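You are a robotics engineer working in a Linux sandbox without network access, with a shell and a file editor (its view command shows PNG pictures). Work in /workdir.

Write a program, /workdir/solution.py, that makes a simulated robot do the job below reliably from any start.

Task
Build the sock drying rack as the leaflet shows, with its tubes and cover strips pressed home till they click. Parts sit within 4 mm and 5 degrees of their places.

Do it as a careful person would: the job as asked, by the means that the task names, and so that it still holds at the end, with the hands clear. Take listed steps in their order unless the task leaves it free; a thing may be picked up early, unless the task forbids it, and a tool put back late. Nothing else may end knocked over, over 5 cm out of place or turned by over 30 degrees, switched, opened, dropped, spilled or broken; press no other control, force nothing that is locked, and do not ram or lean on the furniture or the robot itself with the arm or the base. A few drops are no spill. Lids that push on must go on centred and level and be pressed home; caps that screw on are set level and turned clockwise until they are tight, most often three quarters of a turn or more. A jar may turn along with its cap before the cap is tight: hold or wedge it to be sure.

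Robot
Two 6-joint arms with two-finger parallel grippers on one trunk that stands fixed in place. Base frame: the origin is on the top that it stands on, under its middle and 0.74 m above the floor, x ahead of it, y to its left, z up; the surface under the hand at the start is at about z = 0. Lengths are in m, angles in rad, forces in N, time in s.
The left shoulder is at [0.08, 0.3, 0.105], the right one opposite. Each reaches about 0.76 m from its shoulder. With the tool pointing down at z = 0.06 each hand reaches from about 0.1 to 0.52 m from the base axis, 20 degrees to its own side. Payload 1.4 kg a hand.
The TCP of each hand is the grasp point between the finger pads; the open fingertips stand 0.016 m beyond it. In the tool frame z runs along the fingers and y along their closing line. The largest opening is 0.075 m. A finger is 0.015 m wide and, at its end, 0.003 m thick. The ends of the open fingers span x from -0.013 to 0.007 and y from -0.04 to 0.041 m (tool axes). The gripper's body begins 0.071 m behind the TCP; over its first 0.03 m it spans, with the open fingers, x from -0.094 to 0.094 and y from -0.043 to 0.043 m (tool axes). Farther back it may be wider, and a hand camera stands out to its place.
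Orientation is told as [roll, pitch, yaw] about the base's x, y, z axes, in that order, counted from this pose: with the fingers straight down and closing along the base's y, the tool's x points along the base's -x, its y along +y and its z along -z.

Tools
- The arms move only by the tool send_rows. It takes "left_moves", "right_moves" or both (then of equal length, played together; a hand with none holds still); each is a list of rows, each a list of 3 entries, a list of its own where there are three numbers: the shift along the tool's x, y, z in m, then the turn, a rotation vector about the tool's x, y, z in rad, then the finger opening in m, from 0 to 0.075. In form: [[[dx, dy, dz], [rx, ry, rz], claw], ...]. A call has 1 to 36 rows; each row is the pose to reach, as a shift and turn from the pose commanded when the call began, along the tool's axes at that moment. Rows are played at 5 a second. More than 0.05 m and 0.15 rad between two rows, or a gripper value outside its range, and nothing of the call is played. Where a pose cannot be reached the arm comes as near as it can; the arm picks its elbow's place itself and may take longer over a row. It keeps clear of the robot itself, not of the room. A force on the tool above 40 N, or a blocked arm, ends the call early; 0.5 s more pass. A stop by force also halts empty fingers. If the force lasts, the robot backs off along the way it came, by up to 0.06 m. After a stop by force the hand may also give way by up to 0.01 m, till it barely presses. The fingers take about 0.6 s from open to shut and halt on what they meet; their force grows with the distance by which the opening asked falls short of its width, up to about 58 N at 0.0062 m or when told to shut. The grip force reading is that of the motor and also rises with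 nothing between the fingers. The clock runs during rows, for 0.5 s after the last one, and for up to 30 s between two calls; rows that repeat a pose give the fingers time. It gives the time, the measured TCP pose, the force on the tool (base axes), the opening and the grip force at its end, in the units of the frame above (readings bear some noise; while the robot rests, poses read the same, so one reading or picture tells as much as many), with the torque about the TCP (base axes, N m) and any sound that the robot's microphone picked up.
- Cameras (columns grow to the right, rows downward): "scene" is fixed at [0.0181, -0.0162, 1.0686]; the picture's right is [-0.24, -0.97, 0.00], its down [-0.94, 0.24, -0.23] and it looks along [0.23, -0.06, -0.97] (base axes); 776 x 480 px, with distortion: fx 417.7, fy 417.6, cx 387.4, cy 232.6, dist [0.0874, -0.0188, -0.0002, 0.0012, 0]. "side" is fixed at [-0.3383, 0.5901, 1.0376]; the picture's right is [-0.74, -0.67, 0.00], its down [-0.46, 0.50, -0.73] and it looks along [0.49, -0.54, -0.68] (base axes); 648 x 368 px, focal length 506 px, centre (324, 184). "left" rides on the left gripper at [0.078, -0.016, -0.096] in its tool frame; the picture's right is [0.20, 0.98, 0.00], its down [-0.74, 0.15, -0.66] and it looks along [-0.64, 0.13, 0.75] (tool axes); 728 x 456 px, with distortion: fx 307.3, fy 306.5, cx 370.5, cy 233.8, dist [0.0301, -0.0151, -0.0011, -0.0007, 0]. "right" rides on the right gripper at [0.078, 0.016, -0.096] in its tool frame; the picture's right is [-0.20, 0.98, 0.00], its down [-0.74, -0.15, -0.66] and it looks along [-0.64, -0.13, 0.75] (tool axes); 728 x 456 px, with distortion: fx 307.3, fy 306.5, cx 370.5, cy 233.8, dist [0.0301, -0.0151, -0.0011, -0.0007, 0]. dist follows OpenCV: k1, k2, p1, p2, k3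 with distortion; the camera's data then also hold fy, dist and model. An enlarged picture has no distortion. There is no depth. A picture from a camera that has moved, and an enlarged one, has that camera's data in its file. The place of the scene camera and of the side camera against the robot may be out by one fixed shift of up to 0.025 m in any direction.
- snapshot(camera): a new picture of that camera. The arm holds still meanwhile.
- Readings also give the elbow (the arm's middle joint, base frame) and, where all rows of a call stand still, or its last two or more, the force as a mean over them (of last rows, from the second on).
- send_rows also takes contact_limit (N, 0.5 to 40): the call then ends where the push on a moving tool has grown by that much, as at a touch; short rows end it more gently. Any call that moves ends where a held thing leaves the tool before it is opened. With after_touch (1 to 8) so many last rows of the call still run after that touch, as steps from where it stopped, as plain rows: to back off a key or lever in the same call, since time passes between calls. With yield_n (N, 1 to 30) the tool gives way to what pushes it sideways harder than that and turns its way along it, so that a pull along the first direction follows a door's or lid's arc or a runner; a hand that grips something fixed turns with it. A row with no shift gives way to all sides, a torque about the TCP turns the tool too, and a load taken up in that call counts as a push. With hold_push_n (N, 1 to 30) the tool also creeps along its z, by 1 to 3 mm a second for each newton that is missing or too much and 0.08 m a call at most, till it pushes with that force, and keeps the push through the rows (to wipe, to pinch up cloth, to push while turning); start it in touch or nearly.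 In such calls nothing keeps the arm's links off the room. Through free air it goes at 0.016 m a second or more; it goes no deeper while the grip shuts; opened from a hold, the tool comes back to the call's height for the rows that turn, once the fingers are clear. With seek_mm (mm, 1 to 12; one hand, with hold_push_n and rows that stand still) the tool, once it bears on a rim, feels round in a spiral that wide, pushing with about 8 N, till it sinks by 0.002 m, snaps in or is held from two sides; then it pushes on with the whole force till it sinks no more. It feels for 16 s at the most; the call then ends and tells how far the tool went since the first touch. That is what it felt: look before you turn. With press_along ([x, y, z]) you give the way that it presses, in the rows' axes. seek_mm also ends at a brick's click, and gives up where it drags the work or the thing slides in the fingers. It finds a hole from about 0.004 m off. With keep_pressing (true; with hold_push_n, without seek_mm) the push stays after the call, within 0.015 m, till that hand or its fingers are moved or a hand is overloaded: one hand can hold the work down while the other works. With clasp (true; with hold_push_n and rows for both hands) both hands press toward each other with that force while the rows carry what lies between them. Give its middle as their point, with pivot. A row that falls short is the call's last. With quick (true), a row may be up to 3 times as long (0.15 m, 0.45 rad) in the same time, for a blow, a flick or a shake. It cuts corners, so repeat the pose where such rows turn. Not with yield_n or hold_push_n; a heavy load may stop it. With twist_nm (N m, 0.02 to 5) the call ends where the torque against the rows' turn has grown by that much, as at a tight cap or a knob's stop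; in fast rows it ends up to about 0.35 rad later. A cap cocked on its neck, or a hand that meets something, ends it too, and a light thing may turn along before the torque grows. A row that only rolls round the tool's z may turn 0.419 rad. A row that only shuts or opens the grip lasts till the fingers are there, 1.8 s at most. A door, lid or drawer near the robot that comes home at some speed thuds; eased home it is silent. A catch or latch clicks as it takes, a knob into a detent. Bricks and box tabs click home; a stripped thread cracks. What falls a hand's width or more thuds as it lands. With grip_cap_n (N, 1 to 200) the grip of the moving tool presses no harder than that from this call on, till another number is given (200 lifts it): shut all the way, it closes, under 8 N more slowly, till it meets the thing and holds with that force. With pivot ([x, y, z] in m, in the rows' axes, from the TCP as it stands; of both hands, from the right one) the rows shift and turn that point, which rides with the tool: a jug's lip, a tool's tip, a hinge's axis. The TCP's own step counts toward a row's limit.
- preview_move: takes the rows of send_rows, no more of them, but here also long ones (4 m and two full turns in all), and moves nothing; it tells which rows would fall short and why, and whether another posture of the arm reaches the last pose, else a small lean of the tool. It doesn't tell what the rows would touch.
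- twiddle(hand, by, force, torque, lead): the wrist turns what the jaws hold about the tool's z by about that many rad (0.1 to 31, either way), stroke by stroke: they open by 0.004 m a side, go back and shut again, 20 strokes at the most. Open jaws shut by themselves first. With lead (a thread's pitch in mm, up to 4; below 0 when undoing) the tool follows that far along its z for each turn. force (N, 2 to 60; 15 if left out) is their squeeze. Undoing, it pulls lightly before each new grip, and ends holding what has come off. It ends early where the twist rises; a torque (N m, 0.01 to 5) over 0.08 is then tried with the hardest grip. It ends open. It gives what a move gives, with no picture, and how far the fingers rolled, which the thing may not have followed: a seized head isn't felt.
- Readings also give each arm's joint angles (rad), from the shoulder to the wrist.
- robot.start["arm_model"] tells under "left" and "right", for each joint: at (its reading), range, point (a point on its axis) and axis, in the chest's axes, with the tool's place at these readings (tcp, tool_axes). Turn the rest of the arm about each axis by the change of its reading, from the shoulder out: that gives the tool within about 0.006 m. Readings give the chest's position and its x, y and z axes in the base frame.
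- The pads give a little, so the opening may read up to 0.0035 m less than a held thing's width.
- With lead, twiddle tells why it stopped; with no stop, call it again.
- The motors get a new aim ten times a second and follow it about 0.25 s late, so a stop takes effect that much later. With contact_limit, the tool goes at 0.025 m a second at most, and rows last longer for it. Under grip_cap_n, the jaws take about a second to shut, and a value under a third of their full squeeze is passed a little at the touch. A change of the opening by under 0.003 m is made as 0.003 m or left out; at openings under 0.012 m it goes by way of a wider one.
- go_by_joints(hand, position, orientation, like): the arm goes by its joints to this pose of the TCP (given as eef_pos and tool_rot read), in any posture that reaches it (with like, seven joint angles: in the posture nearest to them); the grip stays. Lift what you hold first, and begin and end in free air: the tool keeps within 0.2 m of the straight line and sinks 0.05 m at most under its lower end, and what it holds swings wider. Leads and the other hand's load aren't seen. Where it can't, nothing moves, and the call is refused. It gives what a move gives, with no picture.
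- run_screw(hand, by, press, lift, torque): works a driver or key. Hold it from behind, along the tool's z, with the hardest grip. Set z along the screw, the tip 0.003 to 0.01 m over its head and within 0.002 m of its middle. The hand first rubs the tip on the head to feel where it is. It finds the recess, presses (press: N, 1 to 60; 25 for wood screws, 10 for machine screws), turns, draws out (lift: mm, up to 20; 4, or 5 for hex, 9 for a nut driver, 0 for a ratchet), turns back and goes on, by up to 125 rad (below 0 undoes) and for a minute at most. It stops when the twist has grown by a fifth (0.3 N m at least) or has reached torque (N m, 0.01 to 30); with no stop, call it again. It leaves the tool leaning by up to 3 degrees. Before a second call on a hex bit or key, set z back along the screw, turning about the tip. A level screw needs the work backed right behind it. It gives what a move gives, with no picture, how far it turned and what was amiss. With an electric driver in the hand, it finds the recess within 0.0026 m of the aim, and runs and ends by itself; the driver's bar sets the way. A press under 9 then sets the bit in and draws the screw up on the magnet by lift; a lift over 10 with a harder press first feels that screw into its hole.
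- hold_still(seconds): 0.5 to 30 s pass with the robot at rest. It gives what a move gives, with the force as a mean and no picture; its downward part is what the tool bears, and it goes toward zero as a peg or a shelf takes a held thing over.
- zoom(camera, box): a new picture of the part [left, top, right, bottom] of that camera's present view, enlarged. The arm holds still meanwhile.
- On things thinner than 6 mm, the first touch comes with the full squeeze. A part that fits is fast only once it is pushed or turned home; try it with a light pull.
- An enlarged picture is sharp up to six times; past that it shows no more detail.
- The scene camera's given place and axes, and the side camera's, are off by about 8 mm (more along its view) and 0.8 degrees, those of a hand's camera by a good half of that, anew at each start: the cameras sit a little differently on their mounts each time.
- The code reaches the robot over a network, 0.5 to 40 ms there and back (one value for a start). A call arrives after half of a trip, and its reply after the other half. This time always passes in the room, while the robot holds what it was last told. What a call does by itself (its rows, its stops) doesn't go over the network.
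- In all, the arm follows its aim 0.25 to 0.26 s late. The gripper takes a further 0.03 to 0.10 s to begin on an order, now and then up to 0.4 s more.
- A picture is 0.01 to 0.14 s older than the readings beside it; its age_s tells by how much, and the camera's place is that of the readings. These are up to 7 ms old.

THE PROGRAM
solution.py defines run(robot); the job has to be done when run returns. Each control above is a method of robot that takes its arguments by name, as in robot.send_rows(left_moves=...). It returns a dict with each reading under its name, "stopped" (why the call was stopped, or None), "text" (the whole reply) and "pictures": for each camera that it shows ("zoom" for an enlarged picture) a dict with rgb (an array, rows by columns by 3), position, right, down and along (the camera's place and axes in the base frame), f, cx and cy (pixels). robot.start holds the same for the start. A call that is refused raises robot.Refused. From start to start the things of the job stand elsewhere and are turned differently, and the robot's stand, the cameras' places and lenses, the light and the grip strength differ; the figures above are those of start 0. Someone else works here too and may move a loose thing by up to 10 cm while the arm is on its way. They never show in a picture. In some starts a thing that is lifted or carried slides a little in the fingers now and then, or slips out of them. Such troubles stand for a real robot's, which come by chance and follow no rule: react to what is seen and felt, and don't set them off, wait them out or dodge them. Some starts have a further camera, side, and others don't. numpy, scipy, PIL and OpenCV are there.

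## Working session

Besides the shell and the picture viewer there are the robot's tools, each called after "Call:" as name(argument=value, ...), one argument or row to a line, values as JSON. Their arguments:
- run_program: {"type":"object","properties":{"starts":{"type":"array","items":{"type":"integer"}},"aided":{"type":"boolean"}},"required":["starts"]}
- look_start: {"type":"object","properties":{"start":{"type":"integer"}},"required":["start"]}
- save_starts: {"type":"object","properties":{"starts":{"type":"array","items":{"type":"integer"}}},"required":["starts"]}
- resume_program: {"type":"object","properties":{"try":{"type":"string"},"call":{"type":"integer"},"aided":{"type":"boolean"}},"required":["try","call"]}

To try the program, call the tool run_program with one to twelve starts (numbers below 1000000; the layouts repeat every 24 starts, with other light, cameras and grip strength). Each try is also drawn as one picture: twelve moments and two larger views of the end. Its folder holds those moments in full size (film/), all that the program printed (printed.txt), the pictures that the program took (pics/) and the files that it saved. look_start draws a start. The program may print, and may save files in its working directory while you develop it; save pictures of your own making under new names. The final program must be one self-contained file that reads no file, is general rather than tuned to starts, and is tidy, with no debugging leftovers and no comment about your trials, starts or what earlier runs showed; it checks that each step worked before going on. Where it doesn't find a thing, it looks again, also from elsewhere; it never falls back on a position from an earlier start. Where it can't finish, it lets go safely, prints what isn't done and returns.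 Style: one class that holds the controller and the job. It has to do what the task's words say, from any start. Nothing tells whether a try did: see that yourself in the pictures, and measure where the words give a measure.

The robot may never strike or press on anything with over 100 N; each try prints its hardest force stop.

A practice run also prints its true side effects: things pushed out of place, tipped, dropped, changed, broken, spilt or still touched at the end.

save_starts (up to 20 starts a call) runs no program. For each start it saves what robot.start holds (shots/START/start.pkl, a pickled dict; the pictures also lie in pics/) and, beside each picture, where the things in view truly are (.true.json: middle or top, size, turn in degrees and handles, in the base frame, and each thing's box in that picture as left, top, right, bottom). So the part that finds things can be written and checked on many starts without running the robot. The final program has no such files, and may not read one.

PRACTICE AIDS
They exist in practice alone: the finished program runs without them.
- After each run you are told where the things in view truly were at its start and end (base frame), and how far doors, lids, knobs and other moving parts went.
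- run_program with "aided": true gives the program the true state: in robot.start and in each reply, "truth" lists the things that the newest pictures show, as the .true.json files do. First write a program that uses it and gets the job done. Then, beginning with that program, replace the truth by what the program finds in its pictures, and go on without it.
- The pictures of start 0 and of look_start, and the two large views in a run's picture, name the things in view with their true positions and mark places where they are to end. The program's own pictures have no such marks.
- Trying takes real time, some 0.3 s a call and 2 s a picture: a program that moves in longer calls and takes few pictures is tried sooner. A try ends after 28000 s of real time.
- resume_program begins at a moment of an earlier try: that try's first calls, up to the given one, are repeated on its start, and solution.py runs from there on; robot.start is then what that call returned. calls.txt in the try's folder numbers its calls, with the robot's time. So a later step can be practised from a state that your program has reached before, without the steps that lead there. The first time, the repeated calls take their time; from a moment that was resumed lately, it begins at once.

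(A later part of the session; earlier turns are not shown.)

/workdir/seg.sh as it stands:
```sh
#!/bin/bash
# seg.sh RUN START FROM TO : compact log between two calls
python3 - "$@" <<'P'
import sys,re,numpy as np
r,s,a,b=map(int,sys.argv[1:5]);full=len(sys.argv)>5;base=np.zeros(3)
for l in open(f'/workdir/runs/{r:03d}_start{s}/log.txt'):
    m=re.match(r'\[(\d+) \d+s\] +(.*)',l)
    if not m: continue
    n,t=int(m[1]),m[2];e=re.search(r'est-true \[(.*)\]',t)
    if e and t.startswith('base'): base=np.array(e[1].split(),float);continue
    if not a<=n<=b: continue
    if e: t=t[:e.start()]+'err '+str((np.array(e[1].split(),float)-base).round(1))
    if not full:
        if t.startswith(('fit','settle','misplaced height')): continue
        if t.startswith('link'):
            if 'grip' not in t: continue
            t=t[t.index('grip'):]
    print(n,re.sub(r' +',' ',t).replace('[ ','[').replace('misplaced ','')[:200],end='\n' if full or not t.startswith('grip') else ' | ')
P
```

Call:
run_program(
  starts=[1,2,0,3,4,7,8,9,12,13,14,16],
  aided=true,
)

```text
start 1: the program ran to its end; ended at 1983 s after 951 calls; force stops 0; side effects: none; picture: runs/057_start1/film.png
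truly, at the start (base frame, m): rack base middle [0.359, 0.235, 0.017], turned -174.0 degrees; notched rail middle [0.314, -0.102, 0.024], turned 0.0 degrees; notched rail middle [0.368, -0.07, 0.024], turned -5.0 degrees; drying rod middle [0.143, 0.588, 0.023], turned -101.0 degrees; drying rod middle [0.176, 0.581, 0.023], turned -101.0 degrees; drying rod middle [0.21, 0.575, 0.023], turned -101.0 degrees; drying rod middle [0.243, 0.568, 0.023], turned -101.0 degrees; drying rod middle [0.277, 0.562, 0.023], turned -101.0 degrees; drying rod middle [0.31, 0.556, 0.023], turned -101.0 degrees; upright tube middle [0.49, 0.038, 0.085], turned -95.0 degrees; upright tube middle [0.485, -0.022, 0.085], turned -95.0 degrees; upright tube middle [0.48, -0.082, 0.085], turned -95.0 degrees; upright tube middle [0.474, -0.142, 0.085], turned -95.0 degrees; cover strip middle [0.137, -0.057, 0.005], turned 29.0 degrees; cover strip middle [0.254, -0.008, 0.005], turned 9.0 degrees; leaflet middle [0.66, 0.201, 0.133], turned -94.0 degrees
truly, at the end (base frame, m): rack base middle [0.357, 0.2, 0.017], turned -160.0 degrees; notched rail middle [0.462, 0.239, 0.174], turned 21.0 degrees; notched rail middle [0.252, 0.161, 0.174], turned 20.0 degrees; drying rod middle [0.389, 0.12, 0.183], turned -160.0 degrees; drying rod middle [0.353, 0.216, 0.183], turned -160.0 degrees; drying rod middle [0.34, 0.247, 0.183], turned -160.0 degrees; drying rod middle [0.376, 0.152, 0.183], turned -160.0 degrees; drying rod middle [0.365, 0.184, 0.183], turned -160.0 degrees; drying rod middle [0.326, 0.279, 0.183], turned -160.0 degrees; upright tube middle [0.226, 0.233, 0.086], turned -73.0 degrees; upright tube middle [0.488, 0.168, 0.086], turned -26.0 degrees; upright tube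 middle [0.436, 0.31, 0.086], turned -88.0 degrees; upright tube middle [0.278, 0.09, 0.086], turned -154.0 degrees; cover strip middle [0.462, 0.239, 0.194], turned 21.0 degrees; cover strip middle [0.252, 0.161, 0.194], turned 20.0 degrees
the strip does not click
the strip does not click
real 3033 cpu 200 {'send_rows': (564, 2309), 'snapshotscene': (27, 34), 'zoomscene': (148, 161), 'snapshotleft': (106, 119), 'snapshotright': (24, 33), 'zoomright': (67, 65), 'zoomleft': (12, 12), 'go_by_joints': (3, 3)}

start 2: the program ran to its end; ended at 2182 s after 1058 calls; force stops 0; side effects: none; picture: runs/057_start2/film.png
truly, at the start (base frame, m): rack base middle [0.266, 0.066, 0.017], turned -2.0 degrees; notched rail middle [0.35, -0.37, 0.024], turned -177.0 degrees; notched rail middle [0.408, -0.254, 0.024], turned 1.0 degrees; drying rod middle [0.284, 0.321, 0.023], turned -57.0 degrees; drying rod middle [0.313, 0.34, 0.023], turned -57.0 degrees; drying rod middle [0.341, 0.358, 0.023], turned -57.0 degrees; drying rod middle [0.37, 0.377, 0.023], turned -57.0 degrees; drying rod middle [0.398, 0.396, 0.023], turned -57.0 degrees; drying rod middle [0.426, 0.414, 0.023], turned -57.0 degrees; upright tube middle [0.479, -0.212, 0.085], turned -85.0 degrees; upright tube middle [0.484, -0.272, 0.085], turned -85.0 degrees; upright tube middle [0.489, -0.332, 0.085], turned -85.0 degrees; upright tube middle [0.495, -0.392, 0.085], turned -85.0 degrees; cover strip middle [0.08, -0.153, 0.005], turned 49.0 degrees; cover strip middle [0.244, -0.257, 0.005], turned -26.0 degrees; tube holder middle [0.487, -0.302, 0.016], turned -85.0 degrees
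truly, at the end (base frame, m): rack base middle [0.266, 0.066, 0.017], turned -2.0 degrees; notched rail middle [0.377, 0.062, 0.174], turned -2.0 degrees; notched rail middle [0.154, 0.069, 0.174], turned 178.0 degrees; drying rod middle [0.265, -0.019, 0.183], turned -2.0 degrees; drying rod middle [0.266, 0.049, 0.183], turned -2.0 degrees; drying rod middle [0.266, 0.083, 0.183], turned -2.0 degrees; drying rod middle [0.269, 0.15, 0.183], turned -2.0 degrees; drying rod middle [0.264, 0.015, 0.183], turned -2.0 degrees; drying rod middle [0.268, 0.117, 0.183], turned -2.0 degrees; upright tube middle [0.375, -0.014, 0.086], turned 11.0 degrees; upright tube middle [0.38, 0.138, 0.086], turned 91.0 degrees; upright tube middle [0.151, -0.007, 0.086], turned 42.0 degrees; upright tube middle [0.156, 0.145, 0.086], turned 117.0 degrees; cover strip middle [0.154, 0.069, 0.194], turned -2.0 degrees; cover strip middle [0.377, 0.062, 0.194], turned 178.0 degrees
stopped in row 27 (right hand): the held thing left the tool; the commanded pose is now the measured one
the strip does not click
the strip does not click
the strip does not go in
real 3235 cpu 206 {'send_rows': (609, 2401), 'snapshotscene': (29, 43), 'zoomscene': (188, 226), 'snapshotleft': (66, 84), 'snapshotright': (82, 102), 'zoomleft': (36, 39), 'go_by_joints': (8, 6), 'hold_still': (2, 2), 'zoomright': (38, 41)}

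start 0: the program ran to its end; ended at 1958 s after 966 calls; force stops 0; side effects: none; picture: runs/057_start0/film.png
truly, at the start (base frame, m): rack base middle [0.306, -0.188, 0.017], turned -178.0 degrees; notched rail middle [0.338, -0.447, 0.024], turned -7.0 degrees; notched rail middle [0.4, -0.47, 0.024], turned 0.0 degrees; drying rod middle [0.132, 0.109, 0.023], turned -103.0 degrees; drying rod middle [0.165, 0.101, 0.023], turned -103.0 degrees; drying rod middle [0.198, 0.094, 0.023], turned -103.0 degrees; drying rod middle [0.231, 0.086, 0.023], turned -103.0 degrees; drying rod middle [0.264, 0.079, 0.023], turned -103.0 degrees; drying rod middle [0.298, 0.071, 0.023], turned -103.0 degrees; upright tube middle [0.476, -0.413, 0.085], turned -95.0 degrees; upright tube middle [0.471, -0.473, 0.085], turned -95.0 degrees; upright tube middle [0.466, -0.533, 0.085], turned -95.0 degrees; upright tube middle [0.461, -0.593, 0.085], turned -95.0 degrees; cover strip middle [0.118, -0.434, 0.005], turned -92.0 degrees; cover strip middle [0.271, -0.458, 0.005], turned 5.0 degrees; small hanger middle [0.447, 0.525, 0.005], turned -90.0 degrees
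truly, at the end (base frame, m): rack base middle [0.306, -0.188, 0.017], turned -177.0 degrees; notched rail middle [0.418, -0.183, 0.174], turned 2.0 degrees; notched rail middle [0.194, -0.193, 0.174], turned -177.0 degrees; drying rod middle [0.302, -0.137, 0.183], turned -177.0 degrees; drying rod middle [0.302, -0.103, 0.183], turned -178.0 degrees; drying rod middle [0.311, -0.273, 0.183], turned -178.0 degrees; drying rod middle [0.305, -0.205, 0.183], turned -178.0 degrees; drying rod middle [0.304, -0.171, 0.183], turned -177.0 degrees; drying rod middle [0.307, -0.24, 0.183], turned -177.0 degrees; upright tube middle [0.198, -0.269, 0.086], turned -60.0 degrees; upright tube middle [0.191, -0.117, 0.086], turned 9.0 degrees; upright tube middle [0.422, -0.259, 0.086], turned -148.0 degrees; upright tube middle [0.415, -0.107, 0.086], turned -15.0 degrees; cover strip middle [0.194, -0.193, 0.194], turned 3.0 degrees; cover strip middle [0.418, -0.183, 0.194], turned -177.0 degrees
the strip is no longer where it was
the strip does not click
the strip does not click
real 2974 cpu 189 {'send_rows': (560, 2247), 'snapshotscene': (29, 34), 'zoomscene': (160, 176), 'snapshotleft': (34, 40), 'snapshotright': (95, 109), 'zoomleft': (68, 72), 'zoomright': (15, 14), 'go_by_joints': (5, 5)}

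start 3: the program ran to its end; ended at 1837 s after 910 calls; force stops 0; side effects: none; picture: runs/057_start3/film.png
truly, at the start (base frame, m): rack base middle [0.25, -0.168, 0.017], turned -78.0 degrees; notched rail middle [0.349, -0.5, 0.024], turned 4.0 degrees; notched rail middle [0.4, -0.47, 0.024], turned 0.0 degrees; drying rod middle [0.255, 0.163, 0.023], turned -81.0 degrees; drying rod middle [0.289, 0.168, 0.023], turned -81.0 degrees; drying rod middle [0.322, 0.174, 0.023], turned -81.0 degrees; drying rod middle [0.356, 0.179, 0.023], turned -81.0 degrees; drying rod middle [0.389, 0.185, 0.023], turned -81.0 degrees; drying rod middle [0.423, 0.19, 0.023], turned -81.0 degrees; upright tube middle [0.487, -0.368, 0.085], turned -95.0 degrees; upright tube middle [0.484, -0.427, 0.085], turned -93.0 degrees; upright tube middle [0.482, -0.487, 0.085], turned -93.0 degrees; upright tube middle [0.479, -0.547, 0.085], turned -93.0 degrees; cover strip middle [0.145, -0.523, 0.005], turned -56.0 degrees; cover strip middle [0.291, -0.45, 0.005], turned 4.0 degrees; rod rest middle [0.34, 0.177, 0.013], turned -81.0 degrees
truly, at the end (base frame, m): rack base middle [0.25, -0.169, 0.017], turned -78.0 degrees; notched rail middle [0.227, -0.059, 0.174], turned 102.0 degrees; notched rail middle [0.273, -0.278, 0.174], turned 102.0 degrees; drying rod middle [0.3, -0.16, 0.183], turned -78.0 degrees; drying rod middle [0.267, -0.166, 0.183], turned -78.0 degrees; drying rod middle [0.333, -0.151, 0.183], turned -78.0 degrees; drying rod middle [0.166, -0.187, 0.183], turned -78.0 degrees; drying rod middle [0.2, -0.178, 0.183], turned -78.0 degrees; drying rod middle [0.233, -0.172, 0.183], turned -78.0 degrees; upright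 tube middle [0.198, -0.294, 0.086], turned -80.0 degrees; upright tube middle [0.153, -0.074, 0.086], turned 24.0 degrees; upright tube middle [0.302, -0.043, 0.086], turned -109.0 degrees; upright tube middle [0.347, -0.263, 0.086], turned -34.0 degrees; cover strip middle [0.227, -0.059, 0.194], turned 102.0 degrees; cover strip middle [0.281, 0.358, 0.005], turned 95.0 degrees
the rail is no longer where it was
the strip does not click
the strip does not click
the place is out of reach
the place is out of reach
the place is out of reach
the place is out of reach
the place is out of reach
the place is out of reach
Not done: strip
real 2805 cpu 233 {'send_rows': (541, 2028), 'snapshotscene': (30, 69), 'zoomscene': (149, 165), 'snapshotleft': (36, 51), 'snapshotright': (89, 104), 'zoomleft': (52, 56), 'go_by_joints': (5, 4), 'zoomright': (8, 7)}

start 4: the program ran to its end; ended at 2074 s after 1008 calls; force stops 0; side effects: none; picture: runs/057_start4/film.png
truly, at the start (base frame, m): rack base middle [0.364, 0.123, 0.017], turned 105.0 degrees; notched rail middle [0.344, -0.215, 0.024], turned 1.0 degrees; notched rail middle [0.398, -0.179, 0.024], turned -3.0 degrees; drying rod middle [0.154, 0.486, 0.023], turned -102.0 degrees; drying rod middle [0.187, 0.48, 0.023], turned -102.0 degrees; drying rod middle [0.221, 0.473, 0.023], turned -102.0 degrees; drying rod middle [0.254, 0.466, 0.023], turned -102.0 degrees; drying rod middle [0.287, 0.459, 0.023], turned -102.0 degrees; drying rod middle [0.321, 0.452, 0.023], turned -102.0 degrees; upright tube middle [0.479, -0.121, 0.085], turned -85.0 degrees; upright tube middle [0.484, -0.181, 0.085], turned -85.0 degrees; upright tube middle [0.489, -0.241, 0.085], turned -85.0 degrees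; upright tube middle [0.494, -0.301, 0.085], turned -85.0 degrees; cover strip middle [0.078, -0.041, 0.005], turned -179.0 degrees; cover strip middle [0.239, -0.246, 0.005], turned 168.0 degrees; rod rest middle [0.238, 0.469, 0.013], turned -102.0 degrees
truly, at the end (base frame, m): rack base middle [0.364, 0.122, 0.017], turned 105.0 degrees; notched rail middle [0.335, 0.23, 0.174], turned 104.0 degrees; notched rail middle [0.392, 0.013, 0.174], turned -75.0 degrees; drying rod middle [0.446, 0.141, 0.183], turned 105.0 degrees; drying rod middle [0.315, 0.107, 0.183], turned 105.0 degrees; drying rod middle [0.413, 0.133, 0.183], turned 105.0 degrees; drying rod middle [0.381, 0.124, 0.183], turned 105.0 degrees; drying rod middle [0.348, 0.115, 0.183], turned 105.0 degrees; drying rod middle [0.282, 0.099, 0.183], turned 105.0 degrees; upright tube middle [0.409, 0.249, 0.086], turned 20.0 degrees; upright tube middle [0.465, 0.033, 0.086], turned -88.0 degrees; upright tube middle [0.262, 0.211, 0.086], turned 54.0 degrees; upright tube middle [0.318, -0.006, 0.086], turned 8.0 degrees; cover strip middle [0.335, 0.23, 0.194], turned -76.0 degrees; cover strip middle [0.392, 0.013, 0.194], turned 104.0 degrees
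the strip does not click
the strip does not click
real 3149 cpu 203 {'send_rows': (586, 2364), 'snapshotscene': (26, 34), 'zoomscene': (159, 179), 'snapshotleft': (90, 103), 'snapshotright': (52, 66), 'zoomleft': (31, 34), 'zoomright': (60, 59), 'go_by_joints': (4, 6)}

start 7: the program ran to its end; ended at 2052 s after 980 calls; force stops 0; side effects: none; picture: runs/057_start7/film.png
truly, at the start (base frame, m): rack base middle [0.345, -0.034, 0.017], turned -90.0 degrees; notched rail middle [0.452, -0.489, 0.024], turned -88.0 degrees; notched rail middle [0.413, -0.302, 0.024], turned -1.0 degrees; drying rod middle [0.302, 0.312, 0.023], turned -111.0 degrees; drying rod middle [0.334, 0.3, 0.023], turned -111.0 degrees; drying rod middle [0.366, 0.288, 0.023], turned -111.0 degrees; drying rod middle [0.398, 0.276, 0.023], turned -111.0 degrees; drying rod middle [0.429, 0.264, 0.023], turned -111.0 degrees; drying rod middle [0.461, 0.252, 0.023], turned -111.0 degrees; upright tube middle [0.48, -0.243, 0.085], turned -92.0 degrees; upright tube middle [0.479, -0.302, 0.085], turned -91.0 degrees; upright tube middle [0.478, -0.362, 0.085], turned -91.0 degrees; upright tube middle [0.477, -0.422, 0.085], turned -91.0 degrees; cover strip middle [0.12, -0.042, 0.005], turned 179.0 degrees; cover strip middle [0.278, -0.326, 0.005], turned -10.0 degrees; rod rest middle [0.382, 0.282, 0.013], turned -111.0 degrees
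truly, at the end (base frame, m): rack base middle [0.345, -0.034, 0.017], turned -90.0 degrees; notched rail middle [0.347, 0.077, 0.174], turned -91.0 degrees; notched rail middle [0.344, -0.147, 0.174], turned -91.0 degrees; drying rod middle [0.363, -0.036, 0.183], turned 89.0 degrees; drying rod middle [0.295, -0.035, 0.183], turned 89.0 degrees; drying rod middle [0.431, -0.035, 0.183], turned 90.0 degrees; drying rod middle [0.26, -0.034, 0.183], turned 89.0 degrees; drying rod middle [0.329, -0.033, 0.183], turned 89.0 degrees; drying rod middle [0.396, -0.033, 0.183], turned 90.0 degrees; upright tube middle [0.268, -0.146, 0.086], turned -104.0 degrees; upright tube middle [0.42, -0.147, 0.086], turned -3.0 degrees; upright tube middle [0.422, 0.077, 0.086], turned 52.0 degrees; upright tube middle [0.27, 0.078, 0.086], turned -96.0 degrees; cover strip middle [0.347, 0.077, 0.194], turned -91.0 degrees; cover strip middle [0.344, -0.147, 0.194], turned 89.0 degrees
the strip does not click
the strip does not click
real 3084 cpu 192 {'send_rows': (571, 2325), 'snapshotscene': (26, 33), 'zoomscene': (155, 169), 'snapshotleft': (59, 68), 'snapshotright': (79, 100), 'zoomleft': (55, 55), 'zoomright': (32, 34), 'go_by_joints': (3, 3)}

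start 8: the program ran to its end; ended at 2035 s after 956 calls; force stops 0; side effects: none; picture: runs/057_start8/film.png
truly, at the start (base frame, m): rack base middle [0.32, 0.128, 0.017], turned -88.0 degrees; notched rail middle [0.337, -0.199, 0.024], turned -1.0 degrees; notched rail middle [0.383, -0.212, 0.024], turned 1.0 degrees; drying rod middle [0.186, 0.495, 0.023], turned -112.0 degrees; drying rod middle [0.217, 0.482, 0.023], turned -112.0 degrees; drying rod middle [0.249, 0.469, 0.023], turned -112.0 degrees; drying rod middle [0.28, 0.457, 0.023], turned -112.0 degrees; drying rod middle [0.312, 0.444, 0.023], turned -112.0 degrees; drying rod middle [0.343, 0.431, 0.023], turned -112.0 degrees; upright tube middle [0.493, -0.108, 0.085], turned -89.0 degrees; upright tube middle [0.494, -0.168, 0.085], turned -89.0 degrees; upright tube middle [0.494, -0.229, 0.085], turned -99.0 degrees; upright tube middle [0.495, -0.288, 0.085], turned -89.0 degrees; cover strip middle [0.086, -0.034, 0.005], turned -172.0 degrees; cover strip middle [0.282, -0.154, 0.005], turned 1.0 degrees; tube holder middle [0.494, -0.198, 0.016], turned -89.0 degrees
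truly, at the end (base frame, m): rack base middle [0.321, 0.128, 0.017], turned -88.0 degrees; notched rail middle [0.317, 0.241, 0.174], turned 92.0 degrees; notched rail middle [0.324, 0.017, 0.174], turned -89.0 degrees; drying rod middle [0.405, 0.132, 0.183], turned 92.0 degrees; drying rod middle [0.372, 0.13, 0.183], turned 92.0 degrees; drying rod middle [0.236, 0.126, 0.183], turned 92.0 degrees; drying rod middle [0.304, 0.127, 0.183], turned 92.0 degrees; drying rod middle [0.269, 0.129, 0.183], turned 92.0 degrees; drying rod middle [0.337, 0.129, 0.183], turned 92.0 degrees; upright tube middle [0.394, 0.242, 0.086], turned -18.0 degrees; upright tube middle [0.242, 0.238, 0.086], turned 31.0 degrees; upright tube middle [0.248, 0.014, 0.086], turned 9.0 degrees; upright tube middle [0.4, 0.018, 0.086], turned 5.0 degrees; cover strip middle [0.317, 0.241, 0.194], turned -88.0 degrees; cover strip middle [0.324, 0.017, 0.194], turned 92.0 degrees
the strip does not click
the strip does not click
real 2923 cpu 175 {'send_rows': (586, 2219), 'snapshotscene': (26, 33), 'zoomscene': (142, 159), 'snapshotleft': (70, 84), 'snapshotright': (55, 66), 'zoomleft': (25, 25), 'zoomright': (49, 49), 'go_by_joints': (3, 8)}

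start 9: the program ran to its end; ended at 1974 s after 956 calls; force stops 0; side effects: none; picture: runs/057_start9/film.png
truly, at the start (base frame, m): rack base middle [0.236, 0.003, 0.017], turned 168.0 degrees; notched rail middle [0.336, -0.309, 0.024], turned 9.0 degrees; notched rail middle [0.398, -0.286, 0.024], turned 0.0 degrees; drying rod middle [0.252, 0.317, 0.023], turned -59.0 degrees; drying rod middle [0.281, 0.335, 0.023], turned -59.0 degrees; drying rod middle [0.31, 0.352, 0.023], turned -59.0 degrees; drying rod middle [0.339, 0.37, 0.023], turned -59.0 degrees; drying rod middle [0.368, 0.388, 0.023], turned -59.0 degrees; drying rod middle [0.397, 0.405, 0.023], turned -59.0 degrees; upright tube middle [0.465, -0.234, 0.085], turned -96.0 degrees; upright tube middle [0.475, -0.297, 0.085], turned -85.0 degrees; upright tube middle [0.481, -0.357, 0.085], turned -85.0 degrees; upright tube middle [0.486, -0.417, 0.085], turned -85.0 degrees; cover strip middle [0.155, -0.335, 0.005], turned -177.0 degrees; cover strip middle [0.249, -0.258, 0.005], turned -14.0 degrees; rod rest middle [0.325, 0.362, 0.013], turned -59.0 degrees
truly, at the end (base frame, m): rack base middle [0.236, 0.003, 0.017], turned 168.0 degrees; notched rail middle [0.126, 0.027, 0.174], turned 168.0 degrees; notched rail middle [0.346, -0.022, 0.174], turned -12.0 degrees; drying rod middle [0.238, 0.02, 0.183], turned -12.0 degrees; drying rod middle [0.23, -0.014, 0.183], turned -13.0 degrees; drying rod middle [0.224, -0.046, 0.183], turned -13.0 degrees; drying rod middle [0.217, -0.079, 0.183], turned -13.0 degrees; drying rod middle [0.247, 0.053, 0.183], turned -13.0 degrees; drying rod middle [0.254, 0.086, 0.183], turned -13.0 degrees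; upright tube middle [0.329, -0.095, 0.086], turned -60.0 degrees; upright tube middle [0.143, 0.101, 0.086], turned 127.0 degrees; upright tube middle [0.362, 0.053, 0.086], turned 9.0 degrees; upright tube middle [0.11, -0.047, 0.086], turned 30.0 degrees; cover strip middle [0.126, 0.027, 0.194], turned -13.0 degrees; cover strip middle [0.346, -0.022, 0.194], turned -12.0 degrees
the place is out of reach
the place is out of reach
the strip does not click
the strip does not click
real 2955 cpu 188 {'send_rows': (577, 2245), 'snapshotscene': (28, 34), 'zoomscene': (146, 164), 'snapshotleft': (56, 63), 'snapshotright': (67, 78), 'zoomleft': (36, 37), 'zoomright': (37, 35), 'hold_still': (2, 3), 'go_by_joints': (7, 6)}

start 12: the program ran to its end; ended at 2006 s after 1021 calls; force stops 0; side effects: none; picture: runs/057_start12/film.png
truly, at the start (base frame, m): rack base middle [0.316, -0.335, 0.017], turned -88.0 degrees; notched rail middle [0.256, -0.635, 0.024], turned 180.0 degrees; notched rail middle [0.33, -0.661, 0.024], turned -9.0 degrees; drying rod middle [0.209, -0.033, 0.023], turned -74.0 degrees; drying rod middle [0.241, -0.024, 0.023], turned -74.0 degrees; drying rod middle [0.274, -0.014, 0.023], turned -74.0 degrees; drying rod middle [0.307, -0.005, 0.023], turned -74.0 degrees; drying rod middle [0.339, 0.005, 0.023], turned -74.0 degrees; drying rod middle [0.372, 0.014, 0.023], turned -74.0 degrees; upright tube middle [0.433, -0.559, 0.085], turned -95.0 degrees; upright tube middle [0.428, -0.619, 0.085], turned -95.0 degrees; upright tube middle [0.423, -0.679, 0.085], turned -95.0 degrees; upright tube middle [0.417, -0.738, 0.085], turned -95.0 degrees; cover strip middle [0.179, -0.608, 0.005], turned 161.0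 degrees; cover strip middle [0.031, -0.512, 0.005], turned -14.0 degrees; small hanger middle [0.397, 0.375, 0.005], turned -90.0 degrees
truly, at the end (base frame, m): rack base middle [0.316, -0.335, 0.017], turned -88.0 degrees; notched rail middle [0.312, -0.223, 0.174], turned -88.0 degrees; notched rail middle [0.318, -0.447, 0.174], turned 92.0 degrees; drying rod middle [0.264, -0.337, 0.183], turned 92.0 degrees; drying rod middle [0.299, -0.335, 0.183], turned 92.0 degrees; drying rod middle [0.23, -0.339, 0.183], turned 92.0 degrees; drying rod middle [0.366, -0.334, 0.183], turned 92.0 degrees; drying rod middle [0.4, -0.333, 0.183], turned 92.0 degrees; drying rod middle [0.332, -0.334, 0.183], turned 92.0 degrees; upright tube middle [0.388, -0.221, 0.086], turned -43.0 degrees; upright tube middle [0.236, -0.226, 0.086], turned -80.0 degrees; upright tube middle [0.243, -0.45, 0.086], turned -75.0 degrees; upright tube middle [0.395, -0.445, 0.086], turned -52.0 degrees; cover strip middle [0.318, -0.447, 0.194], turned -88.0 degrees; cover strip middle [0.312, -0.223, 0.194], turned 92.0 degrees
the rail is no longer where it was
the strip does not click
the strip does not click
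real 2913 cpu 180 {'send_rows': (593, 2162), 'snapshotscene': (28, 38), 'zoomscene': (180, 204), 'snapshotleft': (18, 24), 'snapshotright': (115, 131), 'zoomleft': (74, 79), 'go_by_joints': (5, 4), 'zoomright': (8, 7)}

start 13: the program ran to its end; ended at 2592 s after 1249 calls; force stops 0; side effects: none; picture: runs/057_start13/film.png
truly, at the start (base frame, m): rack base middle [0.309, 0.238, 0.017], turned 6.0 degrees; notched rail middle [0.326, -0.129, 0.024], turned 1.0 degrees; notched rail middle [0.112, -0.01, 0.024], turned -173.0 degrees; drying rod middle [0.257, 0.573, 0.023], turned -106.0 degrees; drying rod middle [0.29, 0.564, 0.023], turned -106.0 degrees; drying rod middle [0.323, 0.554, 0.023], turned -106.0 degrees; drying rod middle [0.356, 0.545, 0.023], turned -106.0 degrees; drying rod middle [0.388, 0.536, 0.023], turned -106.0 degrees; drying rod middle [0.421, 0.527, 0.023], turned -106.0 degrees; upright tube middle [0.467, 0.033, 0.085], turned -89.0 degrees; upright tube middle [0.468, -0.027, 0.085], turned -89.0 degrees; upright tube middle [0.469, -0.087, 0.085], turned -89.0 degrees; upright tube middle [0.471, -0.147, 0.085], turned -89.0 degrees; cover strip middle [0.193, -0.076, 0.005], turned -8.0 degrees; cover strip middle [0.626, -0.063, 0.005], turned -177.0 degrees; rod rest middle [0.34, 0.55, 0.013], turned -106.0 degrees
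truly, at the end (base frame, m): rack base middle [0.31, 0.238, 0.017], turned 5.0 degrees; notched rail middle [0.199, 0.229, 0.174], turned 5.0 degrees; notched rail middle [0.421, 0.248, 0.174], turned -175.0 degrees; drying rod middle [0.313, 0.187, 0.183], turned -175.0 degrees; drying rod middle [0.311, 0.222, 0.183], turned -175.0 degrees; drying rod middle [0.307, 0.255, 0.183], turned -175.0 degrees; drying rod middle [0.302, 0.322, 0.183], turned -175.0 degrees; drying rod middle [0.316, 0.154, 0.183], turned -175.0 degrees; drying rod middle [0.306, 0.289, 0.183], turned -175.0 degrees; upright tube middle [0.428, 0.172, 0.086], turned -87.0 degrees; upright tube middle [0.415, 0.324, 0.086], turned -6.0 degrees; upright tube middle [0.205, 0.153, 0.086], turned -70.0 degrees; upright tube middle [0.192, 0.305, 0.086], turned 5.0 degrees; cover strip middle [0.421, 0.248, 0.194], turned 5.0 degrees; cover strip middle [0.225, 0.051, 0.005], turned -90.0 degrees
the strip does not click
the strip does not click
stopped in row 6 (left hand): the held thing left the tool; the commanded pose is now the measured one
the fingers missed the strip
the strip does not click
the strip does not click
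stopped in row 5 (left hand): the held thing left the tool; the commanded pose is now the measured one
Not done: strip
real 3978 cpu 246 {'send_rows': (741, 3032), 'snapshotscene': (34, 41), 'zoomscene': (209, 232), 'snapshotleft': (102, 118), 'snapshotright': (48, 59), 'zoomright': (62, 64), 'zoomleft': (19, 18), 'go_by_joints': (32, 59), 'hold_still': (2, 2)}

start 14: the program ran to its end; ended at 1904 s after 880 calls; force stops 0; side effects: none; picture: runs/057_start14/film.png
truly, at the start (base frame, m): rack base middle [0.291, -0.327, 0.017], turned 178.0 degrees; notched rail middle [0.07, -0.579, 0.024], turned 172.0 degrees; notched rail middle [0.344, -0.742, 0.024], turned 170.0 degrees; drying rod middle [0.235, -0.001, 0.023], turned -107.0 degrees; drying rod middle [0.268, -0.011, 0.023], turned -107.0 degrees; drying rod middle [0.3, -0.021, 0.023], turned -107.0 degrees; drying rod middle [0.333, -0.031, 0.023], turned -107.0 degrees; drying rod middle [0.365, -0.041, 0.023], turned -107.0 degrees; drying rod middle [0.398, -0.051, 0.023], turned -107.0 degrees; upright tube middle [0.481, -0.543, 0.085], turned -102.0 degrees; upright tube middle [0.468, -0.602, 0.085], turned -102.0 degrees; upright tube middle [0.455, -0.66, 0.085], turned -102.0 degrees; upright tube middle [0.442, -0.719, 0.085], turned -102.0 degrees; cover strip middle [0.187, -0.67, 0.005], turned -13.0 degrees; cover strip middle [0.26, -0.622, 0.005], turned 4.0 degrees; small hanger middle [0.447, 0.325, 0.005], turned -90.0 degrees
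truly, at the end (base frame, m): rack base middle [0.291, -0.327, 0.017], turned 178.0 degrees; notched rail middle [0.178, -0.322, 0.174], turned 178.0 degrees; notched rail middle [0.402, -0.331, 0.174], turned 178.0 degrees; drying rod middle [0.292, -0.242, 0.183], turned -2.0 degrees; drying rod middle [0.285, -0.411, 0.183], turned 178.0 degrees; drying rod middle [0.29, -0.276, 0.183], turned 178.0 degrees; drying rod middle [0.289, -0.31, 0.183], turned 178.0 degrees; drying rod middle [0.286, -0.377, 0.183], turned 178.0 degrees; drying rod middle [0.288, -0.343, 0.183], turned 178.0 degrees; upright tube middle [0.182, -0.247, 0.086], turned -95.0 degrees; upright tube middle [0.176, -0.398, 0.086], turned 158.0 degrees; upright tube middle [0.405, -0.255, 0.086], turned -13.0 degrees; upright tube middle [0.4, -0.406, 0.086], turned -15.0 degrees; cover strip middle [0.402, -0.331, 0.194], turned 178.0 degrees; cover strip middle [0.179, -0.322, 0.194], turned 178.0 degrees
the strip does not click
the strip does not click
the fingers missed the strip
the place is out of reach
the place is out of reach
the place is out of reach
the place is out of reach
the place is out of reach
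Not done: strip
real 3073 cpu 248 {'send_rows': (500, 2228), 'snapshotscene': (28, 68), 'zoomscene': (147, 158), 'snapshotleft': (33, 38), 'snapshotright': (85, 101), 'zoomleft': (57, 59), 'zoomright': (8, 7), 'go_by_joints': (22, 60)}

start 16: the program ran to its end; ended at 2096 s after 1007 calls; force stops 0; side effects: none; picture: runs/057_start16/film.png
truly, at the start (base frame, m): rack base middle [0.245, 0.1, 0.017], turned -89.0 degrees; notched rail middle [0.329, -0.181, 0.024], turned 1.0 degrees; notched rail middle [0.388, -0.165, 0.024], turned 1.0 degrees; drying rod middle [0.29, 0.454, 0.023], turned -105.0 degrees; drying rod middle [0.323, 0.445, 0.023], turned -105.0 degrees; drying rod middle [0.356, 0.436, 0.023], turned -105.0 degrees; drying rod middle [0.389, 0.427, 0.023], turned -105.0 degrees; drying rod middle [0.421, 0.418, 0.023], turned -105.0 degrees; drying rod middle [0.454, 0.409, 0.023], turned -105.0 degrees; upright tube middle [0.476, -0.062, 0.085], turned -95.0 degrees; upright tube middle [0.471, -0.122, 0.085], turned -95.0 degrees; upright tube middle [0.466, -0.181, 0.085], turned -95.0 degrees; upright tube middle [0.458, -0.237, 0.085], turned -96.0 degrees; cover strip middle [0.073, -0.149, 0.005], turned -140.0 degrees; cover strip middle [0.234, -0.189, 0.005], turned -2.0 degrees; rod rest middle [0.373, 0.431, 0.013], turned -105.0 degrees
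truly, at the end (base frame, m): rack base middle [0.244, 0.1, 0.017], turned -89.0 degrees; notched rail middle [0.242, 0.212, 0.174], turned 91.0 degrees; notched rail middle [0.247, -0.012, 0.174], turned -89.0 degrees; drying rod middle [0.329, 0.1, 0.183], turned 91.0 degrees; drying rod middle [0.261, 0.098, 0.183], turned 91.0 degrees; drying rod middle [0.194, 0.098, 0.183], turned 91.0 degrees; drying rod middle [0.16, 0.098, 0.183], turned 91.0 degrees; drying rod middle [0.227, 0.097, 0.183], turned 91.0 degrees; drying rod middle [0.295, 0.1, 0.183], turned 91.0 degrees; upright tube middle [0.318, 0.213, 0.086], turned 6.0 degrees; upright tube middle [0.322, -0.011, 0.086], turned 19.0 degrees; upright tube middle [0.166, 0.211, 0.086], turned -91.0 degrees; upright tube middle [0.17, -0.013, 0.086], turned 26.0 degrees; cover strip middle [0.242, 0.212, 0.194], turned -89.0 degrees; cover strip middle [0.247, -0.012, 0.194], turned -89.0 degrees
the strip is no longer where it was
the strip does not click
the strip does not click
real 3026 cpu 201 {'send_rows': (595, 2277), 'snapshotscene': (28, 39), 'zoomscene': (161, 167), 'snapshotleft': (74, 84), 'snapshotright': (61, 72), 'zoomleft': (40, 39), 'zoomright': (43, 40), 'go_by_joints': (5, 4)}
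```

```bash
cd /workdir && cp old/final_050.py solution.py && ./brief.sh 57 | sed -E 's/ [0-9]+:[lr]-(tube|rod|rail)\*?\.//g' | cut -c1-1100; grep -E "base true" runs/057_start1/log.txt | awk '{k=$5$6$7; if(k!=p) print; p=k}' | cut -c1-120 | head -20
```

```text
057_start0 <595 SPOIL> 595:r-strip <606 LOSE strip [ 165.3 -428.7    5. ]> <637 TURN right> <653 TURNED to left gap 0.0191 grasp [20.2  0.  17.6]> laid 682:r-strip <687 the strip is no longer where it was > 692:l-strip nw. P <769 the strip does not click > P <822 the strip does not click > 827:l-strip <840 TURN left> <855 TURNED to right gap 0.0191 grasp [39.1  0.  17.6]>. P* 906:r-strip. P*
057_start1 548:l-strip. P* <609 SPOIL> 609:l-strip <622 TURN left> <640 TURNED to right gap 0.0191 grasp [18.8 -0.  16.5]> laid 669:l-strip. P <773 the strip does not click > P <823 the strip does not click > 828:l-strip <828 wide 46> <841 LOSE base [355.3 241.4  17. ]> <843 TURN left> <864 TURNED to right gap 0.0191 grasp [-78.9   0.   15. ]> laid 893:l-strip. P*
057_start12 283:r-rail <287 the rail is no longer where it was > <294 LOSE rail [ 348.1 -575.    23.5]> <634 SPOIL> 634:r-strip <647 TURN right> <663 TURNED to left gap 0.0191 grasp [78.1  0.  17.6]> laid 692:r-strip <692 wide 46>. P <783 the strip does not click > P <835 the strip does not click > 840:r-strip <852 TURN right> <867 TURNED to left gap 0.0191 grasp [79.8  0.  16.6]> laid 899:r-strip. P* 958:r-strip. P*
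057_start13 595:l-strip. P* <649 SPOIL> 649:r-strip <649 wide 66> <662 TURN right> <677 TURNED to left gap 0.0192 grasp [39.   0.  17.3]> laid 706:l-strip. P <791 the strip does not click > P <862 the strip does not click > 868:l-strip <879 stopped in row 6 (left hand): the held thing left the tool; the comman> <880 LOSE strip [199.8 229.6 237.3]> 906:r-strip <906 wide 46> <916 LOSE strip [208.3 229.  191.1]> <916 the fingers missed the strip > 943:r-strip nw. 979:l-strip. P <1078 the strip does not click > P <1131 the strip does not click > 1136:l-strip <1149 TURN left> <1165 TURNED to right gap 0.0191 grasp [20.2 -0.  18.6]> laid 1194:r-strip laid 1233:l-strip <1245 stopped in row 5 (left hand): the held thing left the tool; the comman> <1246 LOSE strip [225.4  55.9  46.1]>
057_start14 <563 SPOIL> 563:r-strip <574 TURN right> <595 TURNED to left gap 0.019 grasp [57.5  0.  13.4]> laid 624:l-strip nw. P <717 the strip does not click > P <775 the strip does not click > 786:r-strip <786 wide 46> <793 LOSE strip [ 187.4 -313.9  193.7]> <793 the fingers missed the strip > 811:r-strip. P* 872:l-strip <872 the place is out of reach > 874:l-strip <874 the place is out of reach > 876:l-strip <876 the place is out of reach > 878:l-strip <878 the place is out of reach > 880:l-strip <880 the place is out of reach >
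057_start16 <567 SPOIL> 567:l-strip <580 TURN left> <596 TURNED to right gap 0.0191 grasp [39.1  0.  17.1]> laid 625:r-strip <630 the strip is no longer where it was > <636 LOSE strip [ 270.8 -332.1    4.8]> 644:r-strip. P <738 the strip does not click > P <790 the strip does not click > 795:l-strip <809 TURN left> <826 TURNED to right gap 0.0191 grasp [80.8  0.  16.4]> M. P* 899:r-strip laid 942:l-strip. P*
057_start2 102:r-tube <116 heard: thud, thud> <117 stopped in row 27 (right hand): the held thing left the tool; the comm> <118 LOSE tube [338.7 -35.5 328.9]> <592 SPOIL> 592:r-strip <603 TURN right> <618 TURNED to left gap 0.0191 grasp [79.8  0.  16.6]> laid 648:l-strip. P <749 the strip does not click > P <803 the strip does not click > 808:l-strip <819 TURN left> <837 TURNED to right gap 0.0192 grasp [80.6  0.  16.5]> laid 866:r-strip. P* 933:r-strip nw M M M <990 the strip does not go in > nw M. P*
057_start3 285:r-rail <289 the rail is no longer where it was > 472:l-rod nw. 504:l-rod nw. 538:l-rod nw. 572:r-strip. P* <631 SPOIL> 631:r-strip <644 TURN right> <659 TURNED to left gap 0.019 grasp [79.9  0.  17.9]> laid 689:r-strip <689 wide 54>. P <786 the strip does not click > P <837 the strip does not click > 842:r-strip <853 TURN right> <869 TURNED to left gap 0.019 grasp [39.8  0.  17. ]> laid 900:l-strip <900 the place is out of reach > 902:l-strip <902 the place is out of reach > 904:l-strip <904 the place is out of reach > 906:l-strip <906 the place is out of reach > 908:l-strip <908 the place is out of reach > 910:l-strip <910 the place is out of reach >
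057_start4 <612 SPOIL> 612:r-strip <626 TURN right> <641 TURNED to left gap 0.0192 grasp [81.2 -0.  16.3]> laid 668:r-strip. P <760 the strip does not click > P <818 the strip does not click > 823:r-strip <838 TURN right> <852 TURNED to left gap 0.0192 grasp [40.3 -0.  16.7]> laid 881:r-strip. P* 945:l-strip. P*
057_start7 584:r-strip. P* <645 SPOIL> 645:l-strip <659 TURN left> <674 TURNED to right gap 0.0188 grasp [79.6 -0.  18.8]> laid 703:r-strip. P <799 the strip does not click > P <851 the strip does not click > 856:l-strip <867 TURN left> <884 TURNED to right gap 0.0191 grasp [18.9  0.  16.3]> laid 913:r-strip. P*
057_start8 <558 SPOIL> 558:r-strip <572 TURN right> <590 TURNED to left gap 0.0191 grasp [81.7  0.  15.7]> laid 620:r-strip. P <712 the strip does not click > P <767 the strip does not click > 772:r-strip <784 TURN right> <802 TURNED to left gap 0.0191 grasp [80.4  0.  17.2]> laid 829:r-strip. P* 894:l-strip. P*
057_start9 553:r-strip. P* <614 SPOIL> 614:r-strip <627 TURN right> <643 TURNED to left gap 0.019 grasp [ 0.3  0.  18.2]> <643 the place is out of reach > <648 the place is out of reach > laid 683:r-strip. P <777 the strip does not click > P <834 the strip does not click > 840:r-strip <854 TURN right> <869 TURNED to left gap 0.019 grasp [21.3  0.  16.7]> laid 898:l-strip. P*
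[8 21s] locate base True base true [359. 235.  17.] tilt 0 est-true [-0.4  8.8  0. ]
[16 21s] base true [359. 235.  17.] tilt 0 est-true [-1.   8.1  0. ]
[843 1750s] locate base True base true [357. 200.  17.] tilt 0 est-true [-0.9  8.9 -0. ]
[908 1906s]     base true [357. 200.  17.] tilt 0 est-true [-0.8  8.9 -0. ]
```

```bash
cd /workdir && F='^[0-9]+ (base|strip) \[|ALIGN|hits|try |inspect rod'; echo "--1"; ./seg.sh 57 1 824 845 2>/dev/null | grep -v -E "$F" | cut -c1-200; echo "--3";  ./seg.sh 57 3 866 903 2>/dev/null | grep -v -E "$F" | cut -c1-200; echo "--13";  ./seg.sh 57 13 866 945 2>/dev/null | grep -v -E "$F" | cut -c1-200;  echo "--14";  ./seg.sh 57 14 772 875 2>/dev/null | grep -v -E "$F|press [0-9]|true" | cut -c1-200
```

```text
--1
828 strip true [247. 223. 194.] tilt 0 err [0.3 0.7 1.1]
828 ==== PICK left strip [470.8 254.7 193.4] grasp [-20. 0. 17.5] -30.0
828 turn [0. 0. 19.5] q [10. 32. 131. 132. 50. -196.] guard [191.8]
828 !! wide 46
832 strip true [471. 246. 194.] tilt 180 err [1.1 0.3 -0.5]
832 pick strip [0.1 -0.3 -0.3 0.1 -0.3 0.6]
836 glide [-1.7 -1.3 0.9 3.9 -3.8 -3.3] F [5.8, 2.3, 3.1] gap 0.0456 trail [-1.8 -1.6 2.5] [-1.1 -1.6 2.7] [-1. -1.5 2.6] [0.8 2.1 -0.6]
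838 glide [2.3 0.1 -2. 11.2 -46.5 -7.1] F [-0.9, -0.1, -2.8] gap 0.0191
841 !! LOSE base [355.3 241.4 17. ]
843 locate base True base true [357. 200. 17.] tilt 0 err [0.2 0.9 -0. ]
843 strip true [252. 161. 194.] tilt 0 err [0.2 0.7 1. ]
843 !! TURN left
--3
867 glide [-3.3 1.5 3.3 1.1 -15.3 2.8] F [0.4, -2.4, 3.6] gap 0.019
869 !! TURNED to left gap 0.019 grasp [39.8 0. 17. ]
869 ==== PLACE strip [302.2 351.7 12. ] [302.2 351.7 12. ]
869 turn [0. 0. 0.] q [-22. 50. 190. 112. -84. -47.] guard [104.4]
874 watcher True [190. -164.1 281.6] [1.1 -0.4 1.7 1. -0.3 -0.6]
877 grip [1. 0.4 -1.7 8.6 6.2 -0.4] | 877 strip true [283. 352. 64.] tilt 49 err [2.6 2.9 -0.6]
881 grip [0.2 0.1 -1.6 27.6 -1. 0.1] | 881 strip true [279. 355. 32.] tilt 50 err [2. 1.4 -1.4]
881 line_up strip [-0.5 -0.4 14.5 -0.5 -1.3 16.5]
882 glide [-0.3 -0.1 0.2 -1.1 -3.8 -0.4] F [-1.0, -1.0, 1.5] gap 0.019
883 glide [0. -0.2 0.4 -1.1 -3.8 -0.4] F [-2.8, 1.2, -0.5] gap 0.019
884 press 6 [1.7 -4.1 -3.9 -26.2 -16.8 7.5] F [-0.92, 0.76, 2.75]
887 grip [0.6 0.7 -2.6 4.2 -10.8 -2.1] | 887 strip true [281. 351. 12.] tilt 48 err [2.8 3. -2.3]
887 insert strip [2.4 -3.3 -7.5 2.4 -3.5 -3.7]
887 inserted
890 glide [3. -0.5 2.2 -6.1 -16.8 -6.1] F [-3.8, 4.4, 0.0] gap 0.042
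893 strip true [281. 358. 5.] tilt 0 err [2.2 -2.5 2.4]
893 ==== LAID strip [1.5 -7.2 1.7]
900 strip true [227. -59. 194.] tilt 0 err [0.8 -0.2 1.2]
900 ==== PICK left strip [304.2 346. 7.4] grasp [-80. 0. 17.5] -30.0
900 !! TROUBLE RuntimeError: the place is out of reach IN ['assemble', 'advance', 'pick', 'best_turn']
902 strip true [227. -59. 194.] tilt 0 err [0.8 -0.2 1.2]
902 ==== PICK left strip [304.2 346. 7.4] grasp [-80. 0. 17.5] -30.0
902 !! TROUBLE RuntimeError: the place is out of reach IN ['assemble', 'advance', 'pick', 'best_turn']
--13
868 strip true [420. 250. 194.] tilt 0 err [1.2 0. 1.1]
868 ==== PICK left strip [200.2 230.8 194.1] grasp [60. 0. 17.5] 38.0
868 turn [0. 0. 180.] q [-46. -52. 190. 133. 54. 85.] guard [92.9]
874 strip true [199. 227. 194.] tilt 180 err [1. -0.8 0.2]
874 pick strip [-0.3 -0.8 -0.6 -0.2 -0.8 0.8]
876 glide [-1.2 -0.7 0.9 -4.7 -1.7 2.3] F [1.6, 0.5, 2.7] gap 0.0417 trail [-1.3 -1.9 -1.2] [-1. -1.3 -0.4]
878 STOPPED stopped in row 6 (left hand): the held thing left the tool; the commanded pose is now the measured one
878 TEXT send_rows ['stopped in row 6 (left hand): the held thing left the tool; the commanded pose is now the measured one']
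879 !! TROUBLE RuntimeError: stopped in row 6 (left hand): the held thing left the tool; the commanded pose is now the measured one IN ['assemble', 'advance', 'pick', 'lift', 'glide', 'play']
880 !! LOSE strip [199.8 229.6 237.3]
906 locate strip True strip true [207. 224. 198.] tilt 137 err [0.8 0.6 -3.6]
906 strip true [420. 250. 194.] tilt 0 err [1.2 0.1 1.2]
906 ==== PICK right strip [207.8 228.4 194.4] grasp [-40. 0. 17.5] 45.0
906 turn [0. 0. 0.] q [115. 49. 102. 97. -33. -36.] guard [136.8]
906 !! wide 46
911 strip true [207. 224. 198.] tilt 137 err [1.3 1.2 -6.9]
911 pick strip [0.4 0.5 -2.9 0.5 0.6 -3.7]
915 glide [0.3 0.4 -2.9 -4. 3. -0.3] F [0.8, 4.1, -0.5] gap 0.0462 trail [5.8 -0.8 6.8] [2. -0.2 2.6] [2.1 -0.7 2.4] [1.8 -0.3 2.4]
916 !! LOSE strip [208.3 229. 191.1]
916 !! TROUBLE RuntimeError: the fingers missed the strip IN ['assemble', 'advance', 'pick']
918 glide [0.6 0.1 8.7 28.8 -12. -0.5] F [-2.4, -3.3, -4.1] gap 0.0244
943 locate strip True strip true [198. 223. 195.] tilt 176 err [1. 0.1 -1.1]
943 strip true [421. 249. 194.] tilt 0 err [0.8 -0.5 1.3]
943 ==== PICK right strip [199. 226.9 193.9] grasp [-60. 0. 17.5] 45.0
943 turn [0. 0. 0.] q [108. 55. 92. 115. -54. -53.] guard [157.8]
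--14
772 STOPPED stopped in row 36 (left hand): the arm was blocked (hand on something outside); the commanded pose is now the measured one
772 TEXT send_rows ['stopped in row 36 (left hand): the arm was blocked (hand on something outside); the commanded pose is now the measured one']
775 glide [-0.2 0.6 5.3 -15. -3.9 -0.6] F [-2.7, 9.1, -4.5] gap 0.0
775 !! TROUBLE RuntimeError: the strip does not click IN ['assemble', 'advance', 'press_with_fingertips']
777 glide [2.5 -3.4 -13.8 -89.6 -30.8 1. ] F [-1.5, 2.8, -2.8] gap 0.015
779 glide [-0.3 -1.6 -0.3 -96.5 91.4 0.5] F [2.6, 3.2, -7.9] gap 0.075
786 ==== PICK right strip [187.6 -313.8 193.5] grasp [80. 0. 17.5] 30.0
786 turn [0. 0. -160.5] q [-54. -66. 193. 140. 36. 65.] guard [85.9]
786 !! wide 46
790 pick strip [-0.2 -0.1 0.6 -0.3 -0.1 -0.2]
792 glide [-1. 0.2 1.1 -4.6 -4.8 -0.1] F [-1.2, -1.1, 2.1] gap 0.046 trail [-0.3 -1.6 -1.6] [-0.2 -0.8 -1.2]
793 !! LOSE strip [187.4 -313.9 193.7]
793 !! TROUBLE RuntimeError: the fingers missed the strip IN ['assemble', 'advance', 'pick']
795 glide [1.1 0.7 4.1 -42.1 -88.2 3.5] F [0.9, 1.5, -2.7] gap 0.015
811 ==== PICK right strip [192.7 -662.7 5. ] grasp [-60. 0. 17.5] -15.0
811 turn [0. 0. 180.] q [-127. 67. 141. 126. -7. 50.] guard [150.9]
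815 pick strip [0.1 0.1 -0. 0.3 0.1 0. ]
817 glide [-0.7 -0.8 0.5 -3.7 2.2 -3.2] F [-1.4, -1.2, 2.7] gap 0.042 trail [-0.3 -0.7 -3.9] [-0.8 -0.5 -0.7]
819 glide [1.7 -0.7 -3.4 5.3 0.9 0.5] F [-0.1, -0.6, -2.4] gap 0.0192
819 ==== PLACE strip [-0. 0. 39.] [410.6 -324.3 188.8]
819 turn [-8. 0. 0.] q [0. 15. 142. 141. 30. -154.] guard [174.9]
824 watcher True [138. 7.7 230.1] [-1. -0.2 2. 0.4 0.1 -0.8]
831 line_up strip [0.2 0.7 16. 0.6 0.7 16.3]
835 line_up strip [1. 1. 17. -0.4 1.1 17.7]
839 line_up strip [-0.2 0. 15.6 -0.6 0. 15.4]
840 glide [0.6 -0. 1.9 -3.7 -5.1 1.5] F [3.5, 1.5, 6.1] gap 0.019
841 glide [0.3 -0.5 1.9 -3.5 -3.1 -1.1] F [1.8, 1.6, 4.4] gap 0.019
845 insert strip [-0. -0.3 1.2 -0.1 -0.3 3.7]
845 inserted
848 glide [1.6 -0.1 0.9 0.3 -132.5 -0.4] F [1.6, 0.7, -1.4] gap 0.042
851 ==== PLACED strip [-0.1 0.3 6.5]
857 inspect strip [-0.5 -0.1 1.5 0.2 -0.1 1.3]
857 ==== PRESS
864 glide [-0.7 0.4 3.4 -0.6 -4.7 -0.9] F [3.6, 0.4, 5.8] gap 0.0
866 TEXT send_rows ['heard: snap']
868 glide [-0.2 -0.4 1.1 -1.7 -8.7 -1.8] F [-5.2, 0.0, -5.0] gap 0.0
872 ==== PICK left strip [215. -285.4 17.8] grasp [-80. 0. 17.5] -30.0
872 !! TROUBLE RuntimeError: the place is out of reach IN ['assemble', 'advance', 'pick', 'best_turn']
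874 ==== PICK left strip [215. -285.4 17.8] grasp [-80. 0. 17.5] -30.0
874 !! TROUBLE RuntimeError: the place is out of reach IN ['assemble', 'advance', 'pick', 'best_turn']
```

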